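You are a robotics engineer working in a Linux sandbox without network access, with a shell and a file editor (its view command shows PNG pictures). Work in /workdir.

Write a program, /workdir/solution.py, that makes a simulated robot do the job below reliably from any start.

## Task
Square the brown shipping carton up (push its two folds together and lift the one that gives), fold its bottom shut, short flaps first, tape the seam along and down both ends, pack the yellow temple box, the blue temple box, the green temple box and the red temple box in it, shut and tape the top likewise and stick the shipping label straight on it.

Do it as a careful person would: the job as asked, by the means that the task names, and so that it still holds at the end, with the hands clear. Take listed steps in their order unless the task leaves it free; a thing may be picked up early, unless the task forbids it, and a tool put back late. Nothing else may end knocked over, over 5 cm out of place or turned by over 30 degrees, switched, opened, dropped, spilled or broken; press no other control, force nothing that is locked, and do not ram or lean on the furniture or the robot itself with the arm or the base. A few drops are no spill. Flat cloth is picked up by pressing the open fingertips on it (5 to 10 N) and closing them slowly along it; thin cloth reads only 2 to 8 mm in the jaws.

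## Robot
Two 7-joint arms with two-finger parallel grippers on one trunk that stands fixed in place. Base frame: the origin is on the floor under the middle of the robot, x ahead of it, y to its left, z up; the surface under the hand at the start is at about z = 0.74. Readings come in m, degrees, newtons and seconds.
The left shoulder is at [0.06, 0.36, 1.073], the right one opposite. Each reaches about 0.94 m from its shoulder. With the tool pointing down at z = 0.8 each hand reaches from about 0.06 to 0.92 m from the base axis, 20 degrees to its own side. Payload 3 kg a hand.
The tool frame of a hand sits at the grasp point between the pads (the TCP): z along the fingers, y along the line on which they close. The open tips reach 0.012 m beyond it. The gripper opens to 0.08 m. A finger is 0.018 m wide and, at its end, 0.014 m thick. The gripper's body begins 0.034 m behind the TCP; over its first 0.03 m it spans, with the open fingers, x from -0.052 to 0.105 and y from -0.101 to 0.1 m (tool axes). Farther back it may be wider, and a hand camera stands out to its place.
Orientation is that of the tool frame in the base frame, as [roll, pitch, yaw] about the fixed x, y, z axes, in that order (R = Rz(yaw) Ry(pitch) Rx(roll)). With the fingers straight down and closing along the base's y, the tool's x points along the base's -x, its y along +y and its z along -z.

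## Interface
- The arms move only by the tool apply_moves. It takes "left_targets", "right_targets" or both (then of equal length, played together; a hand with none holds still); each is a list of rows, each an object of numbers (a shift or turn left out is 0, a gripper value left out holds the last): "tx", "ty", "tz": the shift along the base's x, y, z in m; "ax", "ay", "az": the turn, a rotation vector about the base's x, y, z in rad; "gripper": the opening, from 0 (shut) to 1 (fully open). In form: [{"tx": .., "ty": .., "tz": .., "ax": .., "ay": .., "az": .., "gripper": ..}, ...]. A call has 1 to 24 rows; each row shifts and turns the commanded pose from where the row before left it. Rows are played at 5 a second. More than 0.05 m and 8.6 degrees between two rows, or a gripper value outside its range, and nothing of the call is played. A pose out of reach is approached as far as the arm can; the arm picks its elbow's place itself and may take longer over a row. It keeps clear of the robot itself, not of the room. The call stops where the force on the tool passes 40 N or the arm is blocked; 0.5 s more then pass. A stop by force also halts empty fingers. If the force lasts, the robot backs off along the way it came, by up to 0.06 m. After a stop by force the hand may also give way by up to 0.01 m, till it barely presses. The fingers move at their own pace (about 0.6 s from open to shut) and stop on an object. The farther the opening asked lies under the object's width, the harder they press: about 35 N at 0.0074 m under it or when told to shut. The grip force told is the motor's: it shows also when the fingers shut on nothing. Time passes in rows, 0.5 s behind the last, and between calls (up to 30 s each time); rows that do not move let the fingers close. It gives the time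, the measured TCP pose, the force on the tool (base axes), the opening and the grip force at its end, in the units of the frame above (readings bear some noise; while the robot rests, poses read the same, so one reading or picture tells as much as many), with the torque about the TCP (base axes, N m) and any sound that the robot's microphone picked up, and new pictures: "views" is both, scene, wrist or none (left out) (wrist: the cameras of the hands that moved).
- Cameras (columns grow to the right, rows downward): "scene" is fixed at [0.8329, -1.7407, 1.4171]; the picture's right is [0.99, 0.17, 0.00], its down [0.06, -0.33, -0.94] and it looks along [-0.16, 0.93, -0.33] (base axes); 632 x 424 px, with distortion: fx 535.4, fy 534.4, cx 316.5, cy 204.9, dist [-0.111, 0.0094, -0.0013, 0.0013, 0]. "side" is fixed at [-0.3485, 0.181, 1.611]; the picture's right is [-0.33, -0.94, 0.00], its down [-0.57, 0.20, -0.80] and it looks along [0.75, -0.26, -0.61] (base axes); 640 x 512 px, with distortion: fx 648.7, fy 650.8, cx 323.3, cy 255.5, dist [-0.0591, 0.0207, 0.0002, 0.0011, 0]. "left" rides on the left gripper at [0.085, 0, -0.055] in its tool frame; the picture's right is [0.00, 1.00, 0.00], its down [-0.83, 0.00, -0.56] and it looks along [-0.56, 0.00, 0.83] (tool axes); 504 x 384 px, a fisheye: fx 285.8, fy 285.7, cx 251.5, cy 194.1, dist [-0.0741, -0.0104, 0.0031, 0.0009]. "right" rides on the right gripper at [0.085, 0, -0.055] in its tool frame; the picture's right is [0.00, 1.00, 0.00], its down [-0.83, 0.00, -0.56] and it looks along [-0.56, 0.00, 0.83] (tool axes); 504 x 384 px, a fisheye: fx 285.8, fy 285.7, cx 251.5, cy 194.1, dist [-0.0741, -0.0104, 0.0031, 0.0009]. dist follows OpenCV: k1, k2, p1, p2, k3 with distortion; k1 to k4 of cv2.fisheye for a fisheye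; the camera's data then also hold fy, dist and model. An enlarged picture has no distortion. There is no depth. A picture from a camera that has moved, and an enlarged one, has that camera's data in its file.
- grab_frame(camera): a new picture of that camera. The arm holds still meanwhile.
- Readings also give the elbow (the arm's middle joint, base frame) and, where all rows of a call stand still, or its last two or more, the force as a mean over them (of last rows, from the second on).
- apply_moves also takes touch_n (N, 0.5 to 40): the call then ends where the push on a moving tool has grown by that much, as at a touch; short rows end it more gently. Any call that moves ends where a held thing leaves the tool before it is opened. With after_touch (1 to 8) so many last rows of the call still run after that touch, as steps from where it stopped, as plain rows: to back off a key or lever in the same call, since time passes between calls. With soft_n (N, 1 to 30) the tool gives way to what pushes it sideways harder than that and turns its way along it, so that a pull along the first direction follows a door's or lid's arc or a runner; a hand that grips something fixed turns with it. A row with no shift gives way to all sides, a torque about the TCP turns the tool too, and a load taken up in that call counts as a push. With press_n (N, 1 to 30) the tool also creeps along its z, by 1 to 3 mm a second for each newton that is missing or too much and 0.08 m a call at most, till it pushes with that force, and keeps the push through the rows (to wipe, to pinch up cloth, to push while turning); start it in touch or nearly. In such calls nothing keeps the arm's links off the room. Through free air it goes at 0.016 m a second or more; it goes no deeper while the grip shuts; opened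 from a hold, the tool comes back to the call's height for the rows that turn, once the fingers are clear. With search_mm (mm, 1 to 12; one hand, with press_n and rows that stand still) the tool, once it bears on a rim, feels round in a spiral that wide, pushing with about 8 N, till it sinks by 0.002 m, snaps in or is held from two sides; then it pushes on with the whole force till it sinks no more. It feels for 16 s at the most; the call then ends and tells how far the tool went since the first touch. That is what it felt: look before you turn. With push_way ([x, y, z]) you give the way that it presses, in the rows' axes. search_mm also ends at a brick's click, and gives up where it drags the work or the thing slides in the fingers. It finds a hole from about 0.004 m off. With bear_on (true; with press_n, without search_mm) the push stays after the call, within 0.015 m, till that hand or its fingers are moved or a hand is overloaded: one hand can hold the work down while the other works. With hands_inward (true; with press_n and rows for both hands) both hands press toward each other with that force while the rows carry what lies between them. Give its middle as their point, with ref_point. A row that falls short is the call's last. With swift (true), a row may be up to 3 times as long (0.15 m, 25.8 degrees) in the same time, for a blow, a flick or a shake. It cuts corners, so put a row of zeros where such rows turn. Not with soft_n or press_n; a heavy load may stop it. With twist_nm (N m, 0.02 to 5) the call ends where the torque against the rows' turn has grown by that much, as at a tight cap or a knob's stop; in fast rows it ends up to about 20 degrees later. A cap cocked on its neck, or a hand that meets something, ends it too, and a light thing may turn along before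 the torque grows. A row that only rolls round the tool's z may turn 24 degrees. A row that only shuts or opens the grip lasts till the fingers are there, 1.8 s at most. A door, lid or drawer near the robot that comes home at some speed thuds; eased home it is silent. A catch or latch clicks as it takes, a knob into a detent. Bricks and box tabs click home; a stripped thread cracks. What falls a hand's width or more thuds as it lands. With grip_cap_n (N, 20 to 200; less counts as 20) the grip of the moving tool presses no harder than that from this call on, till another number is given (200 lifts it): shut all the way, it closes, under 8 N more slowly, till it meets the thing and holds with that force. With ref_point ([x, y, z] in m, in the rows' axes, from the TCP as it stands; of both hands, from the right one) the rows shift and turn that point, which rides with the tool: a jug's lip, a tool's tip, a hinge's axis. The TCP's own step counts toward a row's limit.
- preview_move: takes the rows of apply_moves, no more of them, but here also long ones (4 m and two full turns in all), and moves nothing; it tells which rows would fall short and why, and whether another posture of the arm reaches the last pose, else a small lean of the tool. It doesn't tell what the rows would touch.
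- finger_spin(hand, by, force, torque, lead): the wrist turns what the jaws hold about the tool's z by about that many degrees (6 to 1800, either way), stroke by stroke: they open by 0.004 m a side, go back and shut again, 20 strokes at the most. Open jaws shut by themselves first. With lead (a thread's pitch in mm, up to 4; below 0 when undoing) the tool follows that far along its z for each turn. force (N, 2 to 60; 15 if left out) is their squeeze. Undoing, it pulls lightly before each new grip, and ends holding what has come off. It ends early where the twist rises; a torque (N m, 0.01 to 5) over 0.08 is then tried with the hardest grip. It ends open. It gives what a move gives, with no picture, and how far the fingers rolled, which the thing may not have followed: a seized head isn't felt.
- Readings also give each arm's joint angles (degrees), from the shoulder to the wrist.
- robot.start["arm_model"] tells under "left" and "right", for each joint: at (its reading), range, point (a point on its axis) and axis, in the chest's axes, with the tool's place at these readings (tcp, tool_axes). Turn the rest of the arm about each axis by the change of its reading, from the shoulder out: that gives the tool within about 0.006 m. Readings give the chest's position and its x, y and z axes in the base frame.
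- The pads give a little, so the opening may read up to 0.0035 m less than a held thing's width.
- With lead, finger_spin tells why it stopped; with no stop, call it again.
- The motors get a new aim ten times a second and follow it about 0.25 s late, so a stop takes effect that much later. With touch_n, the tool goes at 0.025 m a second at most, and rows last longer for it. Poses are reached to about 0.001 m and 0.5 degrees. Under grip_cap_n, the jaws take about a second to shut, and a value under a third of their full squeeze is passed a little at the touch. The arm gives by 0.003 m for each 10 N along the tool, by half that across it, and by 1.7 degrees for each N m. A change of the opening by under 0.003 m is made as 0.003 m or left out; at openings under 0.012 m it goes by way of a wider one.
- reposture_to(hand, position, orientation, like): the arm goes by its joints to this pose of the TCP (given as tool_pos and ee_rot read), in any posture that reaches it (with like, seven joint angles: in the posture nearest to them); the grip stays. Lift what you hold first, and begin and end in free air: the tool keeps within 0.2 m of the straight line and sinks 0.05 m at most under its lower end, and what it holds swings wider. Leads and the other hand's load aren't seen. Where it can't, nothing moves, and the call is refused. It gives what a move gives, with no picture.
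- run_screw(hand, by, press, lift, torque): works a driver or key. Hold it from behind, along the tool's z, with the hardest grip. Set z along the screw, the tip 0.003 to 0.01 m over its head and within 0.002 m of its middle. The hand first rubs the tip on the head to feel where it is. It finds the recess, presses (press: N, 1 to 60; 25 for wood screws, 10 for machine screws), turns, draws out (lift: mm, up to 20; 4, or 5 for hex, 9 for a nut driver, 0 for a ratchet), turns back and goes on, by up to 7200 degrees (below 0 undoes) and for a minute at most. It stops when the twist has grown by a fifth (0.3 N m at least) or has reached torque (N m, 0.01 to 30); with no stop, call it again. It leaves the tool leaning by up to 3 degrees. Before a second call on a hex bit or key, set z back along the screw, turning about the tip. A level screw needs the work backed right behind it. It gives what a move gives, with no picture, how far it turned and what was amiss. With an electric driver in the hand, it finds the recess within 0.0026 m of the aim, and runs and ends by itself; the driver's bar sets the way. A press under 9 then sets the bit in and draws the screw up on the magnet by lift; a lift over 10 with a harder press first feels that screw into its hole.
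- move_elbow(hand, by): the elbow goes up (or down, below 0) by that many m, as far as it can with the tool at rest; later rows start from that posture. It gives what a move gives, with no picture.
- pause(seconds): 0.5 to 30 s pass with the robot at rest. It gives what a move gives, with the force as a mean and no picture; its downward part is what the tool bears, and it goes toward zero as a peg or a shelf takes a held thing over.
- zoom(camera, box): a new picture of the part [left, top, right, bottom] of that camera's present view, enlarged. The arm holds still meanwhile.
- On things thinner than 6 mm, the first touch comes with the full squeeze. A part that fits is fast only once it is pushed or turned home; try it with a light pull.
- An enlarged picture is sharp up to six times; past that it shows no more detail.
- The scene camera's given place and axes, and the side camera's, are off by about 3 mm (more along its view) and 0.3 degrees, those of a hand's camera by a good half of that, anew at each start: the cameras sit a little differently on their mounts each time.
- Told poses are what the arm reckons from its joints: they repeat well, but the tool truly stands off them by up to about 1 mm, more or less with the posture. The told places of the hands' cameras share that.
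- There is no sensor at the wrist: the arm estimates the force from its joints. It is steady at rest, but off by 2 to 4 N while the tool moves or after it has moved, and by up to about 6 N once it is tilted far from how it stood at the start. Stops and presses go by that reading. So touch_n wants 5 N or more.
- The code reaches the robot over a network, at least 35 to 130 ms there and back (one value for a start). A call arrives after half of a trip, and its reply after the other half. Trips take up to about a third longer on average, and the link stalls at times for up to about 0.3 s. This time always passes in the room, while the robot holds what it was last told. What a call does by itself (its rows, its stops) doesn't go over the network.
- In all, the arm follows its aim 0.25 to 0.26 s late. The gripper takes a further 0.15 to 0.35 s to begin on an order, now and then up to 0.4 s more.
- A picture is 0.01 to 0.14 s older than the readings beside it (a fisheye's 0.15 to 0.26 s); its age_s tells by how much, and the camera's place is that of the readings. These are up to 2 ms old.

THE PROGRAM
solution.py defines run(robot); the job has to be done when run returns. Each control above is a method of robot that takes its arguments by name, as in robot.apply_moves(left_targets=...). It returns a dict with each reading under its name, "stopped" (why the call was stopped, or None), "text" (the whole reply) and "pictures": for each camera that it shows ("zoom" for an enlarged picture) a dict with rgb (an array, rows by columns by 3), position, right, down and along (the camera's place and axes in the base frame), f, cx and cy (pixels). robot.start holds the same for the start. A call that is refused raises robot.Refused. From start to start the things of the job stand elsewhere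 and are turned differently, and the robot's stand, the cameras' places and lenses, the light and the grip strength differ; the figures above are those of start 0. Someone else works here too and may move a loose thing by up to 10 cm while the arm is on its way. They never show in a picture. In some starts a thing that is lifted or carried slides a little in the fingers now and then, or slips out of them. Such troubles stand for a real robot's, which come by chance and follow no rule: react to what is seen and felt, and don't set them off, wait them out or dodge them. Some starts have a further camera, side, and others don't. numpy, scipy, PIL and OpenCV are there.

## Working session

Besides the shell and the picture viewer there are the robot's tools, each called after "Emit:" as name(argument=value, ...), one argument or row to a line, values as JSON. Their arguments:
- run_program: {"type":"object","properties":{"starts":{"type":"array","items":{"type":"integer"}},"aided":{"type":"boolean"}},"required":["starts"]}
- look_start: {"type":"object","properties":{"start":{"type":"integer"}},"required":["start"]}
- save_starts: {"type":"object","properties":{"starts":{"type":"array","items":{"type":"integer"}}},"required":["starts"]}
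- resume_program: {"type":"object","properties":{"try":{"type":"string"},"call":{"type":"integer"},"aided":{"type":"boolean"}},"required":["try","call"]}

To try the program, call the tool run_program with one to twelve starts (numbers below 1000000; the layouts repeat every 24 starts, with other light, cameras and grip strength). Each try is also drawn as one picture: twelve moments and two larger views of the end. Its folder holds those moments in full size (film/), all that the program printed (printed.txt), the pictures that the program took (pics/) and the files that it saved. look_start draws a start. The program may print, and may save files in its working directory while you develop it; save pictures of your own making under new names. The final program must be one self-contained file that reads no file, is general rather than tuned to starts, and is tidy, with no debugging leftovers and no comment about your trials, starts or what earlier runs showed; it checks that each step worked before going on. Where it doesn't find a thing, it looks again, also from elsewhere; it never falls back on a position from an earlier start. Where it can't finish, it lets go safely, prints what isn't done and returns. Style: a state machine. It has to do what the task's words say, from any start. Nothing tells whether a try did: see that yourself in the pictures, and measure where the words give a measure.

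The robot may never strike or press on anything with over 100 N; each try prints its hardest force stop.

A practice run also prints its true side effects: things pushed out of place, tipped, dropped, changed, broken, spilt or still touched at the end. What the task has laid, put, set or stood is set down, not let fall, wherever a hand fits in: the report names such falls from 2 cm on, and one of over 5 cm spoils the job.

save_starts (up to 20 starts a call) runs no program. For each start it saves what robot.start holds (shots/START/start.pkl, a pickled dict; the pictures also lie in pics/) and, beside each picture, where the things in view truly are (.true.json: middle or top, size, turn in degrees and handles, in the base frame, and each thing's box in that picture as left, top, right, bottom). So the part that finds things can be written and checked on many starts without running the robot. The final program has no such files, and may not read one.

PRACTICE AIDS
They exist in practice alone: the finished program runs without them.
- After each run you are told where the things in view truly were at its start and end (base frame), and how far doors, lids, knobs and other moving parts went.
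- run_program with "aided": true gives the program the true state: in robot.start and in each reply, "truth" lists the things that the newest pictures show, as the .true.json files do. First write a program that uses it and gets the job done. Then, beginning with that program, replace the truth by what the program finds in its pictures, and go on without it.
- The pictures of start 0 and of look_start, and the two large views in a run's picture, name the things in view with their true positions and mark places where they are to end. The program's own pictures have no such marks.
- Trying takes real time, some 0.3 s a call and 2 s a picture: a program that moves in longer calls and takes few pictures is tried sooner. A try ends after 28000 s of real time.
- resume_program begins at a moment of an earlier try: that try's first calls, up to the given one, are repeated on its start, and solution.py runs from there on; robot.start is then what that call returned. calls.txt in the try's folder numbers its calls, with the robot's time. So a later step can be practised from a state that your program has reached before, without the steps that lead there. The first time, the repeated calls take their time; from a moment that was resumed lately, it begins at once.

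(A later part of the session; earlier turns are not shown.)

```bash
cd /workdir && cat src/70_pack.py
```

```text
    # ---- turning over

    def clamping(self, axis, turn, tilt, gap=None):
        """Both hands at the carton's end walls, on an axis through them. The left one's open
        fingers turn the carton, which spins on a corner of the right one's fingertips."""
        edge, out = HEEL if tilt > 0 else TOE, END + (self.gap if gap is None else gap)
        return (axis.at(0, 0, 0, rot(X, turn)).at(-out, 0, edge[0], rot(Z, self.skew) @ aim(180, tilt - 90), edge),
                axis.at(out, 0, 0, rot(X, 35) @ aim(180, 48) @ rot(X, 6), TOE + Y * FINGER))

    def clamp(self, axis, turn, tilt):
        """Bring both hands into their postures over the carton's ends, and close in on the end
        walls till they hold firmly and both left fingers bear alike."""
        arms, along, upright = self.arms, axis.R[:, 0], self.carton.upright
        self.gap, self.skew = -0.001, (self.carton.shear - 90) * cos(turn)
        left, right = self.clamping(axis.moved(Z * (0.17 if upright else 0.12)), turn, tilt, 0.045 if upright else 0.03)
        if not upright:
            arms.fly(left=Pose(left.p + Z * 0.08 - along * 0.05, aim(axis.yaw + 60, 10)))
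        arms.fly(left=arms.target["left"], jaws={"left": STROKE, "right": 0},
                 right=Pose(right.p + Z * 0.08 + along * 0.05, aim(axis.yaw + 150, 10)))
        arms.reposture("right", right, (-45, 40, 35, 98, 35, 72, -162))
        arms.reposture("left", left, (45, 35, -10, 100, 70, 35, -100) if upright else (45, 18, 0, 118, 88, 8, 85))

        def load():
            return vec((arms.force("right") - arms.force("left")) @ along / 2, arms.now["left_moment"][2] * cos(turn))

        left, right = self.clamping(axis, turn, tilt, 0.012)
        arms.move(left=left, right=right, step=0.025, rest=1)
        free = load()
        for _ in range(14):
            left, right = self.clamping(axis, turn, tilt)
            arms.move(left=left, right=right, step=0.004)
            squeeze, twist = load() - free
            if squeeze > 14 and abs(twist) < 0.25:
                self.clamped = True
                return
            self.gap -= 0.001 * (squeeze <= 14)
            self.skew += 2 * twist * (squeeze > 4 and abs(twist) > 0.2)
        raise Trouble("the carton is not between the hands")

    def carry(self, *stations):
        """Lead the clamped carton through stations: its axis, its turn and the left hand's tilt."""
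        path = []
        for (a, *before), (b, *after) in zip(stations, stations[1:]):
            angles = np.subtract(after, before)
            count = int(max(np.linalg.norm(b.p - a.p) / 0.014, (np.degrees(np.linalg.norm(turn_between(a, b))) + np.hypot(*angles)) / 5)) + 1
            path += [self.clamping(between(a, b, i / count), *(before + angles * i / count)) for i in range(1, count + 1)]
        left, right = map(list, zip(*path))
        self.arms.move(left=left, right=right)

    def unclamp(self, drop):
        """Lower the carton till it stands, and draw the hands back from it."""
        arms, self.clamped = self.arms, False
        arms.move(**{hand: pose.moved(-Z * drop) for hand, pose in arms.target.items()}, step=0.004, touch_n=10)
        left, right = arms.target["left"], arms.target["right"]
        along = unit((right.p - left.p) * (1, 1, 0))
        for out, up, step in ((0.025, 0.005, 0.005), (0.05, 0.17, 0.04)):
            arms.fly(left=left.moved(Z * up - along * out), right=right.moved(Z * up + along * out), step=step)

    def packing_pose(self):
        """A place for the carton with room for both hands beside it, and for one at each box."""
        start, others = self.table.local(self.work_poses()[0].p)[0], self.obstacles()
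        middles, skins = [block.pose.p for block in self.boxes.values()], (hand_skin(STROKE), hand_skin(0))

        def room(pose):
            hands = self.clamping(pose.at(0, 0, AXIS), 180, -44, 0.015)
            return min(0.01, clearance(middles, Carton(pose, True).boards()) - 0.112, slack("left", hands[0]) - 0.015,
                       *[clearance(hand(skin), others) for hand, skin in zip(hands, skins)])

        return max((self.table.at(start + shift, 0.13, 0, rot(Z, yaw))
                    for shift in np.arange(0.06, 0.17, 0.015) for yaw in (-40, -45, -34, -50)), key=room)

    def turn_over(self):
        """Lift the carton between both hands, roll it over and set it on its taped bottom."""
        self.review_boxes()
        carton, goal = self.see_carton(flaps=SHUT), self.packing_pose()
        first, last = carton.pose.at(0, 0, carton.top - AXIS), goal.at(0, 0, AXIS)
        aloft = self.work_poses()[0].at(0.02, -0.005, 0.22, rot(Z, -25) @ rot(Y, 10))
        self.clamp(first, 0, 45)
        rolling = [(aloft, turn, np.interp(turn, (0, 60, 120, 180), (45, 14, 6, -22))) for turn in range(0, 181, 20)]
        self.carry((first, 0, 45), (first.moved(Z * 0.05), 0, 45), *rolling,
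                   (last.moved(Z * 0.06), 180, -44), (last.moved(Z * 0.01), 180, -44))
        self.unclamp(0.011)
        self.carton = Carton(goal, True, 180 - carton.shear, (1.3,) * 4)
        self.see_carton(flaps=UNBENT)
        self.park("left", "right")
        return "check_packing"

    # ---- packing

    def swing_to(self, goal, **options):
        """Lead the right hand, fingers down, to a goal; it turns the way that its wrist allows."""
        start = self.arms.target["right"]
        middle = (start.p + goal.p) / 2
        yaw = bearing(middle - SHOULDER["right"]) + 45 + (wrist_spin(start) + wrist_spin(goal)) / 2
        detour = np.degrees(np.linalg.norm(turn_between(start, goal))) > 90
        self.arms.fly(right=[Pose(middle, aim(yaw))] * int(detour) + [goal], turn=8, rest=1, **options)

    def next_colour(self):
        return next(colour for colour in PACKING_ORDER if colour in self.boxes)

    def see_boxes(self, reach):
        """Measure the boxes on the table that the open right hand sees. It gives their colours."""
        shot = self.arms.shot("right", BODY_ROW)
        shot.hiding += corners_of(hand_blocks(self.arms.pose("right"), STROKE - 0.006)[4:])
        shot.hiding.append(self.label((CORNERS - 0.5) * (LABEL + 0.008)))
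        found = {colour: find_box(shot, colour, block.pose, reach) for colour, block in self.boxes.items()}
        found = {colour: block for colour, block in found.items()
                 if block and np.linalg.norm(block.pose.p - self.boxes[colour].pose.p) < (reach * 1.5 if colour == self.next_colour() else 0.13)}
        self.boxes.update(found)
        return list(found)

    def look_for_box(self, colour):
        """Look where the box was, and then over the table."""
        middle = self.carton.pose.p
        places = [(self.boxes[colour].pose.p, 0.33)] + [(middle + self.table.R @ vec(x, y, 0), 0.42) for x, y in
                                                        ((-0.25, 0.05), (-0.1, 0.17), (0.15, 0), (-0.1, -0.05))]
        for place, distance in places:
            view = looking_at(place, distance, aim(bearing(place - SHOULDER["right"]), -5))
            self.swing_to(within_reach("right", view), jaws={"right": STROKE})
            self.boxes[colour] = box_block(on_table(*place[:2], 0))
            if colour in self.see_boxes(0.26):
                return
        raise Trouble(f"the {colour} box can't be seen")

    def room_for(self, colour, grip):
        """How freely the hand stands at a grip on a box."""
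        others = self.obstacles(but=colour) + self.carton.boards()
        skin = hand_skin(2 * self.boxes[colour].high[1] + 0.012)
        if slack("right", grip.moved(Z * 0.1)) < 0.01 or abs(wrist_spin(grip)) > 150:
            return -1.0
        return min(clearance(grip.moved(Z * z)(skin), others) for z in (0, 0.04))

    def best_grip(self, colour):
        """The grip for packing a box; failing that, the freest one. Also whether it is the former."""
        block = self.boxes[colour]

        def worth(grip):
            return min(self.room_for(colour, grip), 0.012) - 1e-5 * abs(wrist_spin(grip))

        grip = max((box_grip(block, end) for end in (0, 180)), key=worth)
        if worth(grip) > 0.002:
            return grip, True
        return max((box_grip(block, end, offset, pitch) for offset in (0, -0.015, 0.015, -0.03, 0.03, -0.04, 0.04)
                    for pitch in (0, -20, 20) for end in (0, 180)), key=worth), False

    def pick_box(self):
        """Find the next box, look again from right above it, grip it and lift it."""
        arms, colour = self.arms, self.next_colour()
        self.look_for_box(colour)
        for tries_left in (2, 1, 0):
            planned = self.boxes[colour].pose
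            self.swing_to(self.best_grip(colour)[0].moved(Z * 0.1))
            hidden = colour not in self.see_boxes(0.18)
            if hidden:
                self.look_for_box(colour)
            grip, final = self.best_grip(colour)
            still = np.linalg.norm(self.boxes[colour].pose.p - planned.p) < 0.012
            aligned = not hidden and (grip.R * arms.target["right"].R).sum() > 2.7
            require(still or tries_left, f"the {colour} box keeps moving")
            if still and (aligned or hidden):
                break
        if not aligned:
            self.swing_to(grip.moved(Z * 0.1))
        block = self.boxes[colour]
        arms.move(right=grip.moved(Z * 0.03), jaws={"right": 2 * block.high[1] + 0.012}, step=0.025, rest=1)
        require(not arms.move(right=grip, step=0.005, touch_n=9), f"a finger meets something at the {colour} box")
        arms.grip(right=0)
        out = out_from_under(self.label, block)
        arms.move(right=[grip.moved(Z * 0.012 + out), grip.moved(Z * 0.05 + out)], step=0.015)
        require(abs(arms.opening("right") - 2 * block.high[1]) < 0.006, f"the {colour} box is not in the jaws")
        self.held = Block(grip.inverse() @ block.pose, block.low, block.high)
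        return "place_box" if final else "shift_box"

    def shift_box(self):
        """Set the held box down at a free place nearby, to grip it anew."""
        arms, colour = self.arms, self.next_colour()
        old, others = self.boxes[colour].pose, self.obstacles(but=colour) + self.carton.boards()
        places = [self.table.at(x, y, 0, rot(Z, 90 + wrap(old.yaw - self.table.yaw - 90 + 90, 360) // 180 * 180))
                  for x in self.table.local(self.carton.pose.p)[0] - np.arange(0.24, 0.4, 0.03) for y in np.arange(0.09, 0.25, 0.03)]

        def worth(place):
            block = Block(place, self.held.low, self.held.high)
            room = min(0.015, clearance(block.skin(), others), self.room_for(colour, place @ self.held.pose.inverse()),
                       max(self.room_for(colour, box_grip(block, end)) for end in (0, 180)))
            return room - 0.02 * np.linalg.norm(place.p - old.p)

        place = max(places, key=worth)
        down = place @ self.held.pose.inverse()
        rise = max(0.12 + down.p[2] - arms.target["right"].p[2], 0)
        arms.move(right=arms.target["right"].moved(Z * rise), step=0.03)
        self.swing_to(down.moved(Z * (arms.target["right"].p[2] - down.p[2])), step=0.03)
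        arms.move(right=down.moved(Z * 0.015), step=0.025)
        arms.move(right=down, step=0.005, touch_n=7)
        arms.grip(right=2 * self.held.high[1] + 0.012)
        arms.fly(right=down.moved(Z * 0.12))
        self.boxes[colour], self.held = Block(place, self.held.low, self.held.high), None
        return "check_packing"

    def over_carton(self):
        """The right hand's pose for looking straight down into the open carton."""
        rim = self.carton.pose(0, 0, self.carton.crease + FLAP)
        views = [looking_at(rim, 0.24, aim(self.carton.pose.yaw + 90, pitch)) for pitch in (-20, -16, -12, -8)]
        return next((view for view in views if slack("right", view) > 0.025), views[-1])

    def look_inside(self):
        self.swing_to(self.over_carton())
        shot = self.arms.shot("right")
        return packed_spans(shot, self.see_carton([shot], flaps=UNBENT))

    def see_held_box(self, shot, colour):
        """Measure how the box sits in the jaws: it may slide and tilt between the pads."""
        hand, held = self.arms.pose("right"), self.held

        def seat(q):
            return Block(hand.at(*q[:3], rot(Y, q[3])) @ held.pose, held.low, held.high)

        view = View(shot, hand(0.03, 0, 0), 0.065, rim=0.001)
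        evidence = view.filled(view.evidence(colour), [seat((x, y, 0, 0)).corners() for x in (-0.006, 0.006) for y in (-0.002, 0.002)])
        found, score = fit([(view, evidence)], lambda q: [seat(q).corners()], np.zeros(4), (0.006, 0.001, 0.003, 4), rounds=16)
        require(score > 0.35, f"the {colour} box sits badly in the jaws")
        self.held = Block(hand.inverse() @ seat(found * (1, 0, 1, 1)).pose, held.low, held.high)
        return seat(found)

    def inside(self, x, z, y=0.021):
        """The right hand's fingertips in the carton. Off its middle, the hand leans to fit in."""
        lean = np.sign(x) * np.interp(abs(x), (0, 0.02, 0.025), (0, 6, 10))
        return self.carton.pose.at(x, y, z, rot(Y, -lean) @ aim(90, PACKING_PITCH), TIP)

    def enter(self):
        """Go in between the flaps: the hand's back goes first and makes room for its camera."""
        way = [self.inside(0, self.carton.crease + FLAP + z, y) for y, z in
               ((0.016, 0.04), (0.016, -0.055), (0.026, -0.062), (0.026, -0.078), (0.021, -0.09))]
        self.arms.move(right=way[0], step=0.03)
        require(not self.arms.move(right=way[1:], step=0.005, touch_n=9), "the hand does not pass between the flaps")

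    def leave(self):
        """Draw the hand out of the carton, up its middle."""
        height = np.clip(self.arms.pose("right")(TIP)[2] - TABLE_Z + 0.005, 0.08, 0.225)
        self.arms.move(right=[self.inside(0, height), self.inside(0, 0.225)], step=0.025)

    def place_box(self):
        """Lower the box into the carton and lean it on the rim of a short bottom flap."""
        arms, colour, x, view = self.arms, self.next_colour(), self.slot, self.over_carton()
        arms.move(right=between(arms.target["right"], Pose(view.p, arms.target["right"].R), 0.15).moved(Z * 0.17), step=0.03)
        self.swing_to(view, step=0.03)
        shot = arms.shot("right", BODY_ROW)
        block = self.see_held_box(shot, colour)
        if not -0.059 < (self.held.corners() @ rot(Y, -PACKING_PITCH).T)[:, 0].min() < -0.040:
            return "shift_box"
        shot.hiding.append(Block(block.pose, block.low - 0.002, block.high + 0.002).corners())
        shot.last_row = FINGER_ROW
        self.see_carton([shot], flaps=UNBENT)
        floor = 2 * BOARD + TABLE_Z - self.inside(0, 0)(self.held.corners())[:, 2].min()
        self.enter()
        arms.move(right=[self.inside(x, 0.07), self.inside(x, floor)], step=0.005, touch_n=8)
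        if arms.pose("right")(TIP)[2] - TABLE_Z > floor + 0.018 and self.roomy:
            self.leave()
            return "shift_box"
        arms.grip(right=2 * self.held.high[1] + 0.008)
        self.held = None
        arms.move(right=self.inside(0.92 * x, max(0.058, arms.pose("right")(TIP)[2] - TABLE_Z + 0.03)), step=0.015)
        if len(self.boxes) > 1:
            self.push_apart(-0.02 * np.sign(x), len(PACKING_ORDER) - len(self.boxes) + 1)
        self.leave()
        return "check_packing"

    def push_apart(self, x, count):
        """Come down between the boxes and push them toward the end walls: with the shut fingers,
        and farther by opening them, as far as so many boxes leave room."""
        arms, end = self.arms, 0.02 * np.sign(self.slot)
        arms.move(right=self.inside(x, 0.058), jaws={"right": 0}, step=0.015, rest=1)
        if arms.move(right=self.inside(x, 0.021), step=0.005, touch_n=8):
            return
        arms.move(right=[self.inside(end, 0.021)] + [self.inside(-0.6 * end, 0.021)] * (count > 2), step=0.008)
        arms.grip(right=0.064 if count > 2 else STROKE)
        arms.move(right=self.inside(-0.6 * end if count > 2 else -end, 0.021), step=0.008)
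        arms.move(right=self.inside(0, 0.025), jaws={"right": 0.02}, step=0.004)

    def check_packing(self):
        """Note which boxes lie in the carton, and see that there is room for the next one."""
        for tries_left in (2, 1, 0):
            spans = self.look_inside()
            self.boxes = {colour: block for colour, block in self.boxes.items() if colour not in spans}
            if not self.boxes:
                self.done("pack the boxes")
                return "bring_back"
            edges = [-LONG / 2, *np.ravel(sorted(spans.values(), key=min)), LONG / 2]
            low, high = max(zip(edges[::2], edges[1::2]), key=lambda gap: min(gap[1], 0.07) - max(gap[0], -0.07))
            middle = (low + high) / 2
            offset = np.clip(max(-low, high) - 0.045, 0.018, 0.025) if len(self.boxes) > 1 else min(abs(middle), 0.025)
            self.slot = offset if middle > 0 else -offset
            self.roomy = min(self.slot - low, high - self.slot) > BOX[1] / 2 + FINGER + 0.004
            if self.roomy or not tries_left:
                return "pick_box"
            self.enter()
            self.push_apart(np.clip(middle, -0.02, 0.02), len(spans))
            self.leave()

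    def recover_packing(self):
        """Draw the hand up; a box that it still holds is set down and taken anew."""
        arms, hand = self.arms, self.arms.pose("right")
        arms.settle("right")
        holds = self.held and abs(arms.opening("right") - 2 * self.held.high[1]) < 0.006
        tip = self.carton.pose.local(hand(TIP))
        if np.all(np.abs(tip) < (LONG / 2, SHORT / 2, 0.2)):
            self.leave()
        else:
            arms.fly(right=within_reach("right", hand.moved(Z * max(0.24 - tip[2], 0))), step=0.025)
        if holds:
            return "shift_box"
        self.held = None
        return "check_packing"

    def bring_back(self):
        """Carry the carton between both hands to where they can fold and tape it."""
        carton, goal = self.see_carton(flaps=UNBENT), self.work_pose()
        height, lift, *hold = (AXIS, 0, 180, -44) if carton.upright else (carton.top - AXIS, 0.01, 0, 45)
        first, last = carton.pose.at(0, 0, height), goal.at(0, 0, height)
        self.clamp(first, *hold)
        self.carry(*[(axis, *hold) for axis in (first, first.moved(Z * lift), last.moved(Z * lift))])
        self.unclamp(lift + 0.001)
        self.carton = Carton(goal, carton.upright, carton.shear, carton.flaps)
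        self.see_carton(flaps=UNBENT)
        return "fold_short_flaps"
```

```bash
cd /workdir && cat src/60_tape.py
```

```text
    # ---- taping

    def see_gun(self):
        """Find the lying tape gun, from further places if need be."""
        for yaw, pitch, distance in ((-5, 20, 0.36), (20, 15, 0.42), (-25, 25, 0.46)):
            view = looking_at(self.gun(GUN_MIDDLE), distance, aim(yaw, pitch))
            self.arms.fly(right=within_reach("right", view), jaws={"right": STROKE}, rest=1)
            found = find_gun(self.arms.shot("right"), self.gun(GUN_MIDDLE), 0.35)
            if found:
                self.gun = found
                return found
        raise Trouble("the tape gun can't be seen")

    def has_room(self, hands, guns):
        """Whether the right arm reaches these poses, and it and the gun stay off the carton and the leaflet."""
        fixed = [*self.carton.boards(), self.leaflet()]

        def arm_fits(pose):
            forearm = np.linspace(pose(0, 0, -0.2), SHOULDER["right"], 20)
            return (slack("right", pose) > -0.018 and clearance(forearm, fixed) > 0.065
                    and clearance(pose(hand_skin(STROKE)), fixed) > 0.008)

        def gun_room(gun):
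            points = np.vstack(gun_shapes(gun) + [gun(ROLLER)])
            return min(clearance(points, fixed[:-1]) - 0.015, clearance(points, fixed[-1:]) + 0.02,
                       self.table.local(gun(GUN_PIVOT))[1] - 0.07, 0)

        return all(map(arm_fits, hands)) and min(map(gun_room, guns)) > gun_room(guns[0]) - 0.002

    def way_of_swinging(self, gun, angle):
        """The hand's poses that turn the lying gun about its roll, with one finger at the end of its handle:
        the far finger of the open hand pulls (angle below 0), the shut fingers push. None if there is no room."""

        def touching(turn, yaw, gap=0.0):
            place = swung(gun, turn)(-0.046, (0.013 + gap) * np.sign(angle), 0.004)
            return Pose(place + rot(Z, yaw) @ Y * (STROKE / 2 if angle < 0 else FINGER), aim(yaw, 40))

        yaws, turns = gun.yaw + max(angle, 0) - np.arange(20, 41, 4), np.linspace(0, angle, 6)
        yaw = next((y for y in yaws if slack("right", touching(max(angle, 0), y, 0.007)) > 0.006), yaws[-1])
        way = [touching(0, yaw, 0.007 if angle < 0 else 0.012), *(touching(turn, yaw) for turn in turns),
               touching(angle, yaw, 0.008)]
        return way if self.has_room([way[0], way[-2]], [swung(gun, turn) for turn in turns]) else None

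    def swing_gun(self, angle):
        arms, (start, *stroke, end) = self.arms, self.way_of_swinging(self.gun, angle)
        arms.fly(right=within_reach("right", start.moved(Z * 0.07)), jaws={"right": STROKE * (angle < 0)}, rest=2)
        arms.move(right=start, step=0.015)
        arms.move(right=stroke, step=0.012)
        arms.fly(right=[end, end.moved(Z * 0.07 - 0.02 * unit(end.R[:, 2] * (1, 1, 0)))], step=0.02)

    def easing_swing(self, gun, ease):
        """The angle of the swing after which the gun is best taken; None if none makes it so easy."""
        angle = max((side * angle for angle in range(6, 46, 2) for side in (-1, 1)),
                    key=lambda angle: ease_of_taking(swung(gun, angle)))
        return angle if ease_of_taking(swung(gun, angle)) > ease and self.way_of_swinging(gun, angle) else None

    def way_of_towing(self, spot, guns):
        """The hand's poses with a fingertip on a spot of the gun in these poses; None if there is no room."""
        ways = ([towing(gun(spot), pitch) for gun in guns] for pitch in (35, 45, 55, 67))
        return next((way for way in ways if self.has_room(way, guns)), None)

    def way_by_roll(self, gun, shift):
        """A way that shifts the gun by the near rim of its roll."""
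        hub = gun(GUN_HUB)
        rim = gun.local(hub + 0.042 * unit((SHOULDER["right"] - hub) * (1, 1, 0)))
        return self.way_of_towing(rim, [gun.moved(shift * share) for share in np.linspace(0, 1, 4)])

    def way_by_handle(self, gun):
        """A way that draws the roll nearer by the handle, or first turns a handle that points elsewhere."""
        turn = wrap(bearing(gun(GUN_HEEL) - SHOULDER["right"]) + 29 - gun.yaw)
        if abs(turn) < 40:
            plans = [[gun, gun.at(-0.04, 0, 0)]]
        else:
            plans = [[swung(gun, angle, GUN_HEEL) for angle in np.linspace(0, np.clip(turn, -most, most), 7)]
                     for most in (90, 50)]
        ways = (self.way_of_towing(vec(x, 0, 0.016), guns) for guns in plans for x in (-0.052, -0.057, -0.025, 0.005))
        return next(filter(None, ways), None)

    def tow_gun(self, way):
        """Press the fingertip on the lying gun and lead it along a way."""
        arms = self.arms
        arms.grip(right=STROKE)
        arms.reposture("right", within_reach("right", way[0].moved(Z * 0.13), 0.03), TAKING_GUN)
        arms.fly(right=[way[0].moved(Z * 0.04), way[0].moved(Z * 0.008)], step=0.015)
        arms.move(right=way[0].moved(-Z * 0.018), step=0.002, touch_n=7, leeway=0.01)
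        way = [pose.moved(Z * (arms.target["right"].p[2] - pose.p[2])) for pose in way]
        arms.move(right=way[1:], step=0.01, leeway=0.01)
        arms.fly(right=[way[-1].moved(Z * 0.035), within_reach("right", way[-1].moved(Z * 0.15), 0.03)], step=0.015)
        self.park("right")

    def ways_into_reach(self, gun):
        """By the roll to where a swing will do; else by the handle; else by the roll to where that can be got at."""
        shifts = [rot(Z, course) @ X * length for length in np.arange(0.05, 0.22, 0.02) for course in range(0, 360, 20)]
        yield from (self.way_by_roll(gun, shift) for shift in shifts if self.easing_swing(gun.moved(shift * 0.8), 0.011))
        yield self.way_by_handle(gun)
        yield from (self.way_by_roll(gun, shift) for shift in shifts if self.way_by_handle(gun.moved(shift * 0.8)))

    def shift_gun(self):
        """Swing the gun's handle into reach. A gun that lies too far off or too askew for that is towed."""
        if angle := self.easing_swing(self.gun, 0.003):
            self.swing_gun(angle)
        else:
            way = next(filter(None, self.ways_into_reach(self.gun)), None)
            require(way, "the tape gun is out of reach")
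            self.tow_gun(way)
            if not self.taped:
                self.press_seam()
        self.see_gun()
        return "take_gun"

    def find_gun_home(self):
        """Where someone has moved the gun to, it belongs from now on."""
        last = self.gun
        if np.linalg.norm(self.see_gun()(GUN_MIDDLE) - last(GUN_MIDDLE)) > 0.02:
            self.gun_home, self.gun_place = self.gun, None
        return "take_gun"

    def take_gun(self):
        """Grip the gun behind its roll and lift it."""
        arms = self.arms
        if ease_of_taking(self.gun) < 0.003:
            return "shift_gun"
        arms.reposture("right", (self.gun @ GUN_GRIP).moved(Z * 0.09), TAKING_GUN)
        require(arms.joints("right")[4] > 0, "the right wrist is turned the wrong way")
        gun = find_gun(arms.shot("right", BODY_ROW), self.gun(GUN_MIDDLE), 0.25)
        if gun is None or np.linalg.norm(gun.p - self.gun.p) > 0.015:
            return "find_gun_home"
        self.gun, self.gun_place, grip = gun, self.gun_place or gun, gun @ GUN_GRIP
        arms.move(right=[grip.moved(Z * 0.03), grip], jaws={"right": 0.05}, step=0.015)
        arms.grip(right=0)
        self.grip = GUN_GRIP
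        arms.move(right=[grip.moved(Z * 0.02), grip.moved(Z * 0.1 - gun.R[:, 0] * 0.02)], step=0.015, rest=1)
        self.see_gun_in_hand()
        return "lay_gun_down" if self.taped else "bring_gun"

    def holds_gun(self):
        return self.grip is not None and 0.018 < self.arms.opening("right") < 0.032

    def see_gun_in_hand(self):
        """Measure how the gun sits in the jaws: it may slide and tilt between the pads. Shading
        feigns a small tilt, so only a large one is believed."""
        require(self.holds_gun(), "the tape gun is not in the jaws")
        shot = self.arms.shot("right", BODY_ROW)
        shot.hiding.clear()
        ideal, pads = self.arms.pose("right") @ GUN_GRIP.inverse(), GUN_GRIP.p

        def seat(q):
            return ideal.at(*(pads + q[:3]), rot(Y, q[3]) @ rot(Z, q[4]), pads)

        view = View(shot, ideal(0.095, 0.015, 0.02), 0.07)
        found, score = fit([(view, view.evidence("red"))], lambda q: gun_red_shapes(seat(q)), np.zeros(5),
                           (0.007, 0.001, 0.003, 3, 1), pull=vec(0, 30, 30, 0, 30), rounds=30)
        require(score > 0.2, "the tape gun sits badly in the jaws")
        tilted = abs(found[3]) > 3.6
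        self.grip = seat(found * (1, 0, tilted, tilted, 0)).inverse() @ self.arms.pose("right")

    def rolling(self, x, z, swing):
        """The right hand's pose for the gun's roller at x, z in the plane of the seam, with the
        gun's head swung to the right from straight down and the roller's axis along the end walls."""
        R = np.column_stack([vec(sin(swing), 0, -cos(swing)), vec(cos(swing), 0, sin(swing)), -Y])
        return self.carton.pose.at(x, 0, z, rot(Z, self.carton.shear - 90) @ R, ROLLER) @ self.grip

    def carrying_gun(self):
        """Poses and postures from the gun's place to the carton's right end; the elbow swings over."""
        at = self.carton.pose.at
        return [(at(0.27, -0.04, 0.28, rot(Z, 100) @ GUN_GRIP.R), (30, 35, -55, 95, 70, 55, 95)),
                (at(0.24, -0.08, 0.33, rot(Z, 125) @ GUN_GRIP.R), (-15, 10, 0, 105, 35, 55, 85)),
                (at(0.24, -0.08, 0.33, rot(Z, 160) @ GUN_GRIP.R), (-65, 30, 60, 100, 0, 80, 70)),
                (self.rolling(0.16, 0.25, -60), (-80, 55, 80, 100, 25, 42, -30))]

    def carry_gun(self, pose, like):
        self.arms.reposture("right", pose, like)
        require(self.holds_gun(), "the tape gun has left the jaws")

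    def bring_gun(self):
        for pose, like in self.carrying_gun():
            self.carry_gun(pose, like)
        return "tape_right_end"

    def on_seam(self, station, lift=0.0):
        """The hand's pose at a station of the tape's way: its length from the middle of the seam
        (to the right), how far the board there faces right from up, and the gun's swing."""
        length, facing, swing = station
        out = ROLLER_RADIUS + lift
        return self.rolling(np.clip(length, -END, END) + out * sin(facing),
                            self.carton.top - max(abs(length) - END, 0) + out * cos(facing), swing)

    def held_back(self, station):
        """How far the roller stands off its aim, outward from the board."""
        arms, roller = self.arms, self.grip.local(ROLLER)
        outward = self.carton.pose.R @ vec(sin(station[1]), 0, cos(station[1]))
        return (arms.pose("right")(roller) - arms.target["right"](roller)) @ outward

    def bear_on(self, station):
        """Set the roller's aim so deep that the board holds the roller back by its bite."""
        for _ in range(8):
            missing = self.bite + self.idle - self.held_back(station)
            pried = self.arms.opening("right") - 0.0227      # a weak grip gives way before the arm does
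            if pried > 0:
                missing = min(missing, -0.002 * (pried > 0.0008))
            if abs(missing) < 0.0009:
                return
            self.depth += np.clip(missing, -0.004, 0.0028)
            self.arms.move(right=self.on_seam(station, -self.depth), step=0.002)
        raise Trouble("the roller finds no firm board")

    def set_roller(self, station, cant=0):
        """From just off the board, look how the gun sits and set the roller down, canted so far."""
        self.arms.move(right=self.on_seam(station, 0.007), step=0.01, rest=1)
        self.see_gun_in_hand()
        self.grip = Pose().at(*ROLLER, rot(Y, cant), ROLLER) @ self.grip
        self.depth, self.idle, self.since_rip = 0.0, max(self.held_back(station), 0), [station]
        self.arms.move(right=[self.on_seam(station, 0.006), self.on_seam(station)], step=0.003)

    def lay_tape(self, *stations):
        """Roll on through the stations. The roll rips for each 2 cm that it pays out; where the
        tape snaps or stays silent, the roller starts again, otherwise canted, where it last ripped."""
        arms, ahead, cants = self.arms, [], [2, -2, 4, -4]
        for a, b in zip((self.since_rip[-1], *stations), stations):
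            ahead += list(np.linspace(a, b, int(abs(b[0] - a[0]) / 0.017) + 2)[1:])
        while ahead:
            passed = self.since_rip
            self.bear_on(passed[-1])
            passed.append(ahead.pop(0))
            arms.move(right=self.on_seam(passed[-1], -self.depth), step=0.004, turn=4)
            heard = arms.listen()
            if ("snap" in heard and len(passed) > 2) or (abs(passed[-1][0] - passed[0][0]) > 0.04 and "rip" not in heard):
                require(cants, "the tape does not stick")
                arms.move(right=[self.on_seam(station, 0.007) for station in passed[::-1]], step=0.01)
                self.set_roller(passed[0], cants.pop(0))
                ahead = passed[1:] + ahead
            elif "rip" in heard:
                self.since_rip = passed[-1:]

    def tape_right_end(self):
        """Start the strip low on the right wall and roll it up over the edge."""
        arms, first, last = self.arms, (END + 0.048, 90, -55), (END - 0.004, 0, -52)
        arms.move(right=[self.on_seam((END, 90, -60), 0.025), self.on_seam(first, 0.02)], step=0.02)
        self.bite = ROLLER_BITE
        self.set_roller(first)
        self.lay_tape((END + 0.03, 90, -64), (END + 0.002, 90, -64))
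        arms.move(right=self.on_seam((END, 65, -62), -0.6 * self.depth - 0.001), step=0.003)
        self.depth, self.idle, self.since_rip = 0.0025, 0.0, [last]
        arms.move(right=[self.on_seam(station, -self.depth) for station in ((END, 35, -58), last)], step=0.003)
        return "tape_seam"

    def tape_seam(self):
        """Roll on to the left edge; the left hand lets go of the seam on the way."""
        arms = self.arms
        self.lay_tape((0.1, 0, -38))
        for station in ((0.075, 0, -27), (0.06, 0, -20), (0.045, 0, -12), (0.03, 0, -5), (0.015, 0, -3)):
            self.lay_tape(station)
            for _ in range(5):      # with the elbow low, the wrist turns over instead of bending back
                turned, bent = arms.joints("right")[4:6]
                if ((turned > -70 and station[0] > 0.04) or bent < 9) and arms.now["right_elbow"][2] > 1.14:
                    arms.call("move_elbow", hand="right", by=-0.035)
        self.lay_tape((-0.01, 0, 0))
        require(arms.joints("right")[5] > -15, "the right wrist bends the wrong way")
        waiting = self.steadying(0.28, -0.12)
        arms.move(left=arms.target["left"].moved(Z * 0.04 - self.carton.pose.R[:, 0] * 0.02), step=0.015)
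        arms.fly(left=waiting, jaws={"left": 0})
        arms.reposture("left", waiting, (35, 15, -5, 85, 35, 75, -155))
        self.lay_tape((0.01 - END, 0, 12))
        return "tape_left_end"

    def steadying(self, height, shift=0.0):
        """The left hand's shut fingers on the far flap, with the arm over the tape gun. They lean
        more where the carton stands farther off."""

        def leaning(more, x, z):
            return self.carton.pose.at(x - 0.053 - 0.002 * more, 0.062, self.carton.top + z + 0.0002 * more,
                                       aim(1.6 * more - 50, 30 + more) @ rot(Z, 70), TIP)

        return leaning(next((more for more in range(14) if slack("left", leaning(more, 0, 0.07)) > 0.012), 14), shift, height)

    def tape_left_end(self):
        """Steady the carton, roll the strip down the left wall and tear it off."""
        arms = self.arms
        swing, tail, self.bite = (79, 0.05, 0.0039) if self.carton.upright else (82, 0.062, 0.0034)
        first, low, last = [(-END - down, -90, swing) for down in (0.005, tail - 0.007, tail)]
        arms.move(right=[self.on_seam((0.01 - END, 0, s), 0.009) for s in np.linspace(12, swing, 5)], step=0.02)
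        arms.move(left=[self.steadying(0.07), self.steadying(0.012)], step=0.025)
        arms.move(left=self.steadying(-0.0065), step=0.004)
        arms.move(right=[self.on_seam((-END, facing, swing), 0.008) for facing in (-30, -60, -90)], step=0.006)
        self.set_roller(first)
        self.lay_tape(low)
        arms.move(right=self.on_seam(last, -self.depth), step=0.004, rest=1)
        arms.move(right=self.on_seam(last, 0.02), step=0.01)
        arms.move(left=self.steadying(0.04), step=0.015)
        arms.fly(left=self.steadying(0.28, -0.12))
        arms.move(right=[self.rolling(-0.17, self.carton.top + 0.01, 65), self.rolling(-0.16, self.carton.top + 0.09, 35)], step=0.02)
        require("snap" in arms.listen(), "the tape did not tear off")
        self.taped = True
        return "return_gun"

    def return_gun(self):
        """Carry the gun back from over the carton; the wrist turns back on the way."""
        arms, way = self.arms, self.carrying_gun()[::-1]
        if arms.joints("right")[4] < -50:
            arms.move(right=[self.rolling(0, self.carton.top + 0.08, 10), self.rolling(0.15, 0.25, 2)], step=0.03)
            way.insert(0, (self.rolling(0.16, 0.25, -25), (-82, 62, 88, 110, -15, 22, -30)))
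        start = min(range(len(way)), key=lambda i: np.abs(np.subtract(way[i][1], arms.joints("right"))).sum())
        for pose, like in way[start:]:
            self.carry_gun(pose, like)
        return "lay_gun_down"

    def lay_gun_down(self):
        """Lay the gun down where it was taken; if the seam is not taped yet, it is taken anew."""
        arms = self.arms
        self.see_gun_in_hand()
        down = self.gun_place @ self.grip
        self.carry_gun(down.moved(Z * 0.09), TAKING_GUN)
        arms.move(right=down.moved(Z * 0.02), step=0.015)
        arms.move(right=down, step=0.005, touch_n=12)
        arms.grip(right=0.05)
        self.gun, self.grip = self.gun_place, None
        arms.fly(right=down.moved(Z * 0.1))
        return "check_tape" if self.taped else "look_again_for_gun"

    def check_tape(self):
        """Look at the strip from both ends. One with gaps gets another over it."""
        arms, carton = self.arms, self.carton
        self.park("right")
        arms.fly(left=PARKED["left"])
        arms.fly(right=looking_at(carton.pose(END, 0, carton.top), 0.36, aim(carton.pose.yaw + 160, 20)),
                 left=looking_at(carton.pose(0, 0, carton.top), 0.46, aim(self.table.yaw, 25)), rest=1)
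        shots, self.strips = [arms.shot(hand) for hand in SHOULDER], self.strips + 1
        if bare_length(shots, self.see_carton(shots, flaps=SHUT)) < 0.015:
            self.done("tape its top" if carton.upright else "tape its bottom")
        elif self.strips < 3:
            self.taped = False
            return "look_again_for_gun"
        return "tidy_gun" if carton.upright else "turn_over"

    def tidy_gun(self):
        """Swing the gun's handle back to how it lay, and push a gun that was towed back to its place."""
        home = self.gun_home
        for _ in range(4):
            gun = self.see_gun()
            angle, shift = wrap(home.yaw - gun.yaw), home(GUN_MIDDLE) - gun(GUN_MIDDLE)
            swing = np.clip(angle - 4 * np.sign(angle), -35, 35)
            way = next(filter(None, (self.way_by_roll(gun, shift * share) for share in (0.9, 0.75, 0.6))), None)
            if abs(angle) > 12 and self.way_of_swinging(gun, swing):
                self.swing_gun(swing)
            elif np.linalg.norm(shift) > 0.035 and way:
                self.tow_gun(way)
            else:
                break
        require(abs(angle) < 28 and np.linalg.norm(shift) < 0.045, "the tape gun is not back in its place")
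        self.done("put the tape gun back")
        return "take_label"

    def recover_taping(self):
        """Take the roller off the carton. A gun that is still held is laid down and taken anew."""
        arms, carton = self.arms, self.carton
        arms.settle("left", "right")
        if not self.holds_seam() and arms.pose("left").p[2] < carton.top + TABLE_Z + 0.2:
            arms.fly(left=within_reach("left", arms.target["left"].moved(Z * 0.04)), step=0.015)
            arms.fly(left=self.steadying(0.28, -0.12))
        gun = arms.pose("right") @ (self.grip or GUN_GRIP).inverse()
        x, _, z = carton.pose.local(gun(ROLLER))
        aside = carton.pose.R[:, 0] * np.sign(x) * 0.015 * (z < carton.top)
        if self.holds_gun() and gun.R[2, 2] > 0.7 and gun.p[2] < TABLE_Z + 0.2:
            arms.fly(right=arms.target["right"].moved(Z * 0.03), step=0.015)
            return "lay_gun_down"
        arms.fly(right=[arms.target["right"].moved(aside + Z * rise) for rise in (0, max(carton.top + 0.06 - z, 0))], step=0.02)
        if self.holds_gun():
            return "return_gun"
        if self.grip:
            self.gun, self.grip = on_table(*gun(GUN_MIDDLE)[:2], self.gun.yaw, GUN_HEIGHT).at(*-GUN_MIDDLE), None
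        self.searches += self.taped and carton.upright      # once the top is taped, the job can go on without the gun
        return "look_again_for_gun" if self.searches < 4 else "check_tape"

    def look_again_for_gun(self):
        """After a mishap, measure the carton and the gun anew, and hold an untaped seam shut again."""
        arms = self.arms
        self.park("right")
        if self.taped:
            self.park("left")
            self.see_carton(spread=0.02, flaps=SHUT)
        elif self.holds_seam():
            self.press_seam()
            if not self.looks_shut() or self.misplaced():
                return "recover_folding"
        else:
            self.park("left")
            if min(self.see_carton(spread=0.02, flaps=(8, 0, 8, 0), doubt=True).flaps) < 78 or self.misplaced():
                return "recover_folding"
            self.carton.flaps[:] = 90
            arms.fly(left=self.carton.pose.at(-0.2, 0, self.carton.crease + 0.15, aim(0, 45)), jaws={"left": 0.048})
            self.press_seam()
        self.see_gun()
        return "take_gun"
```

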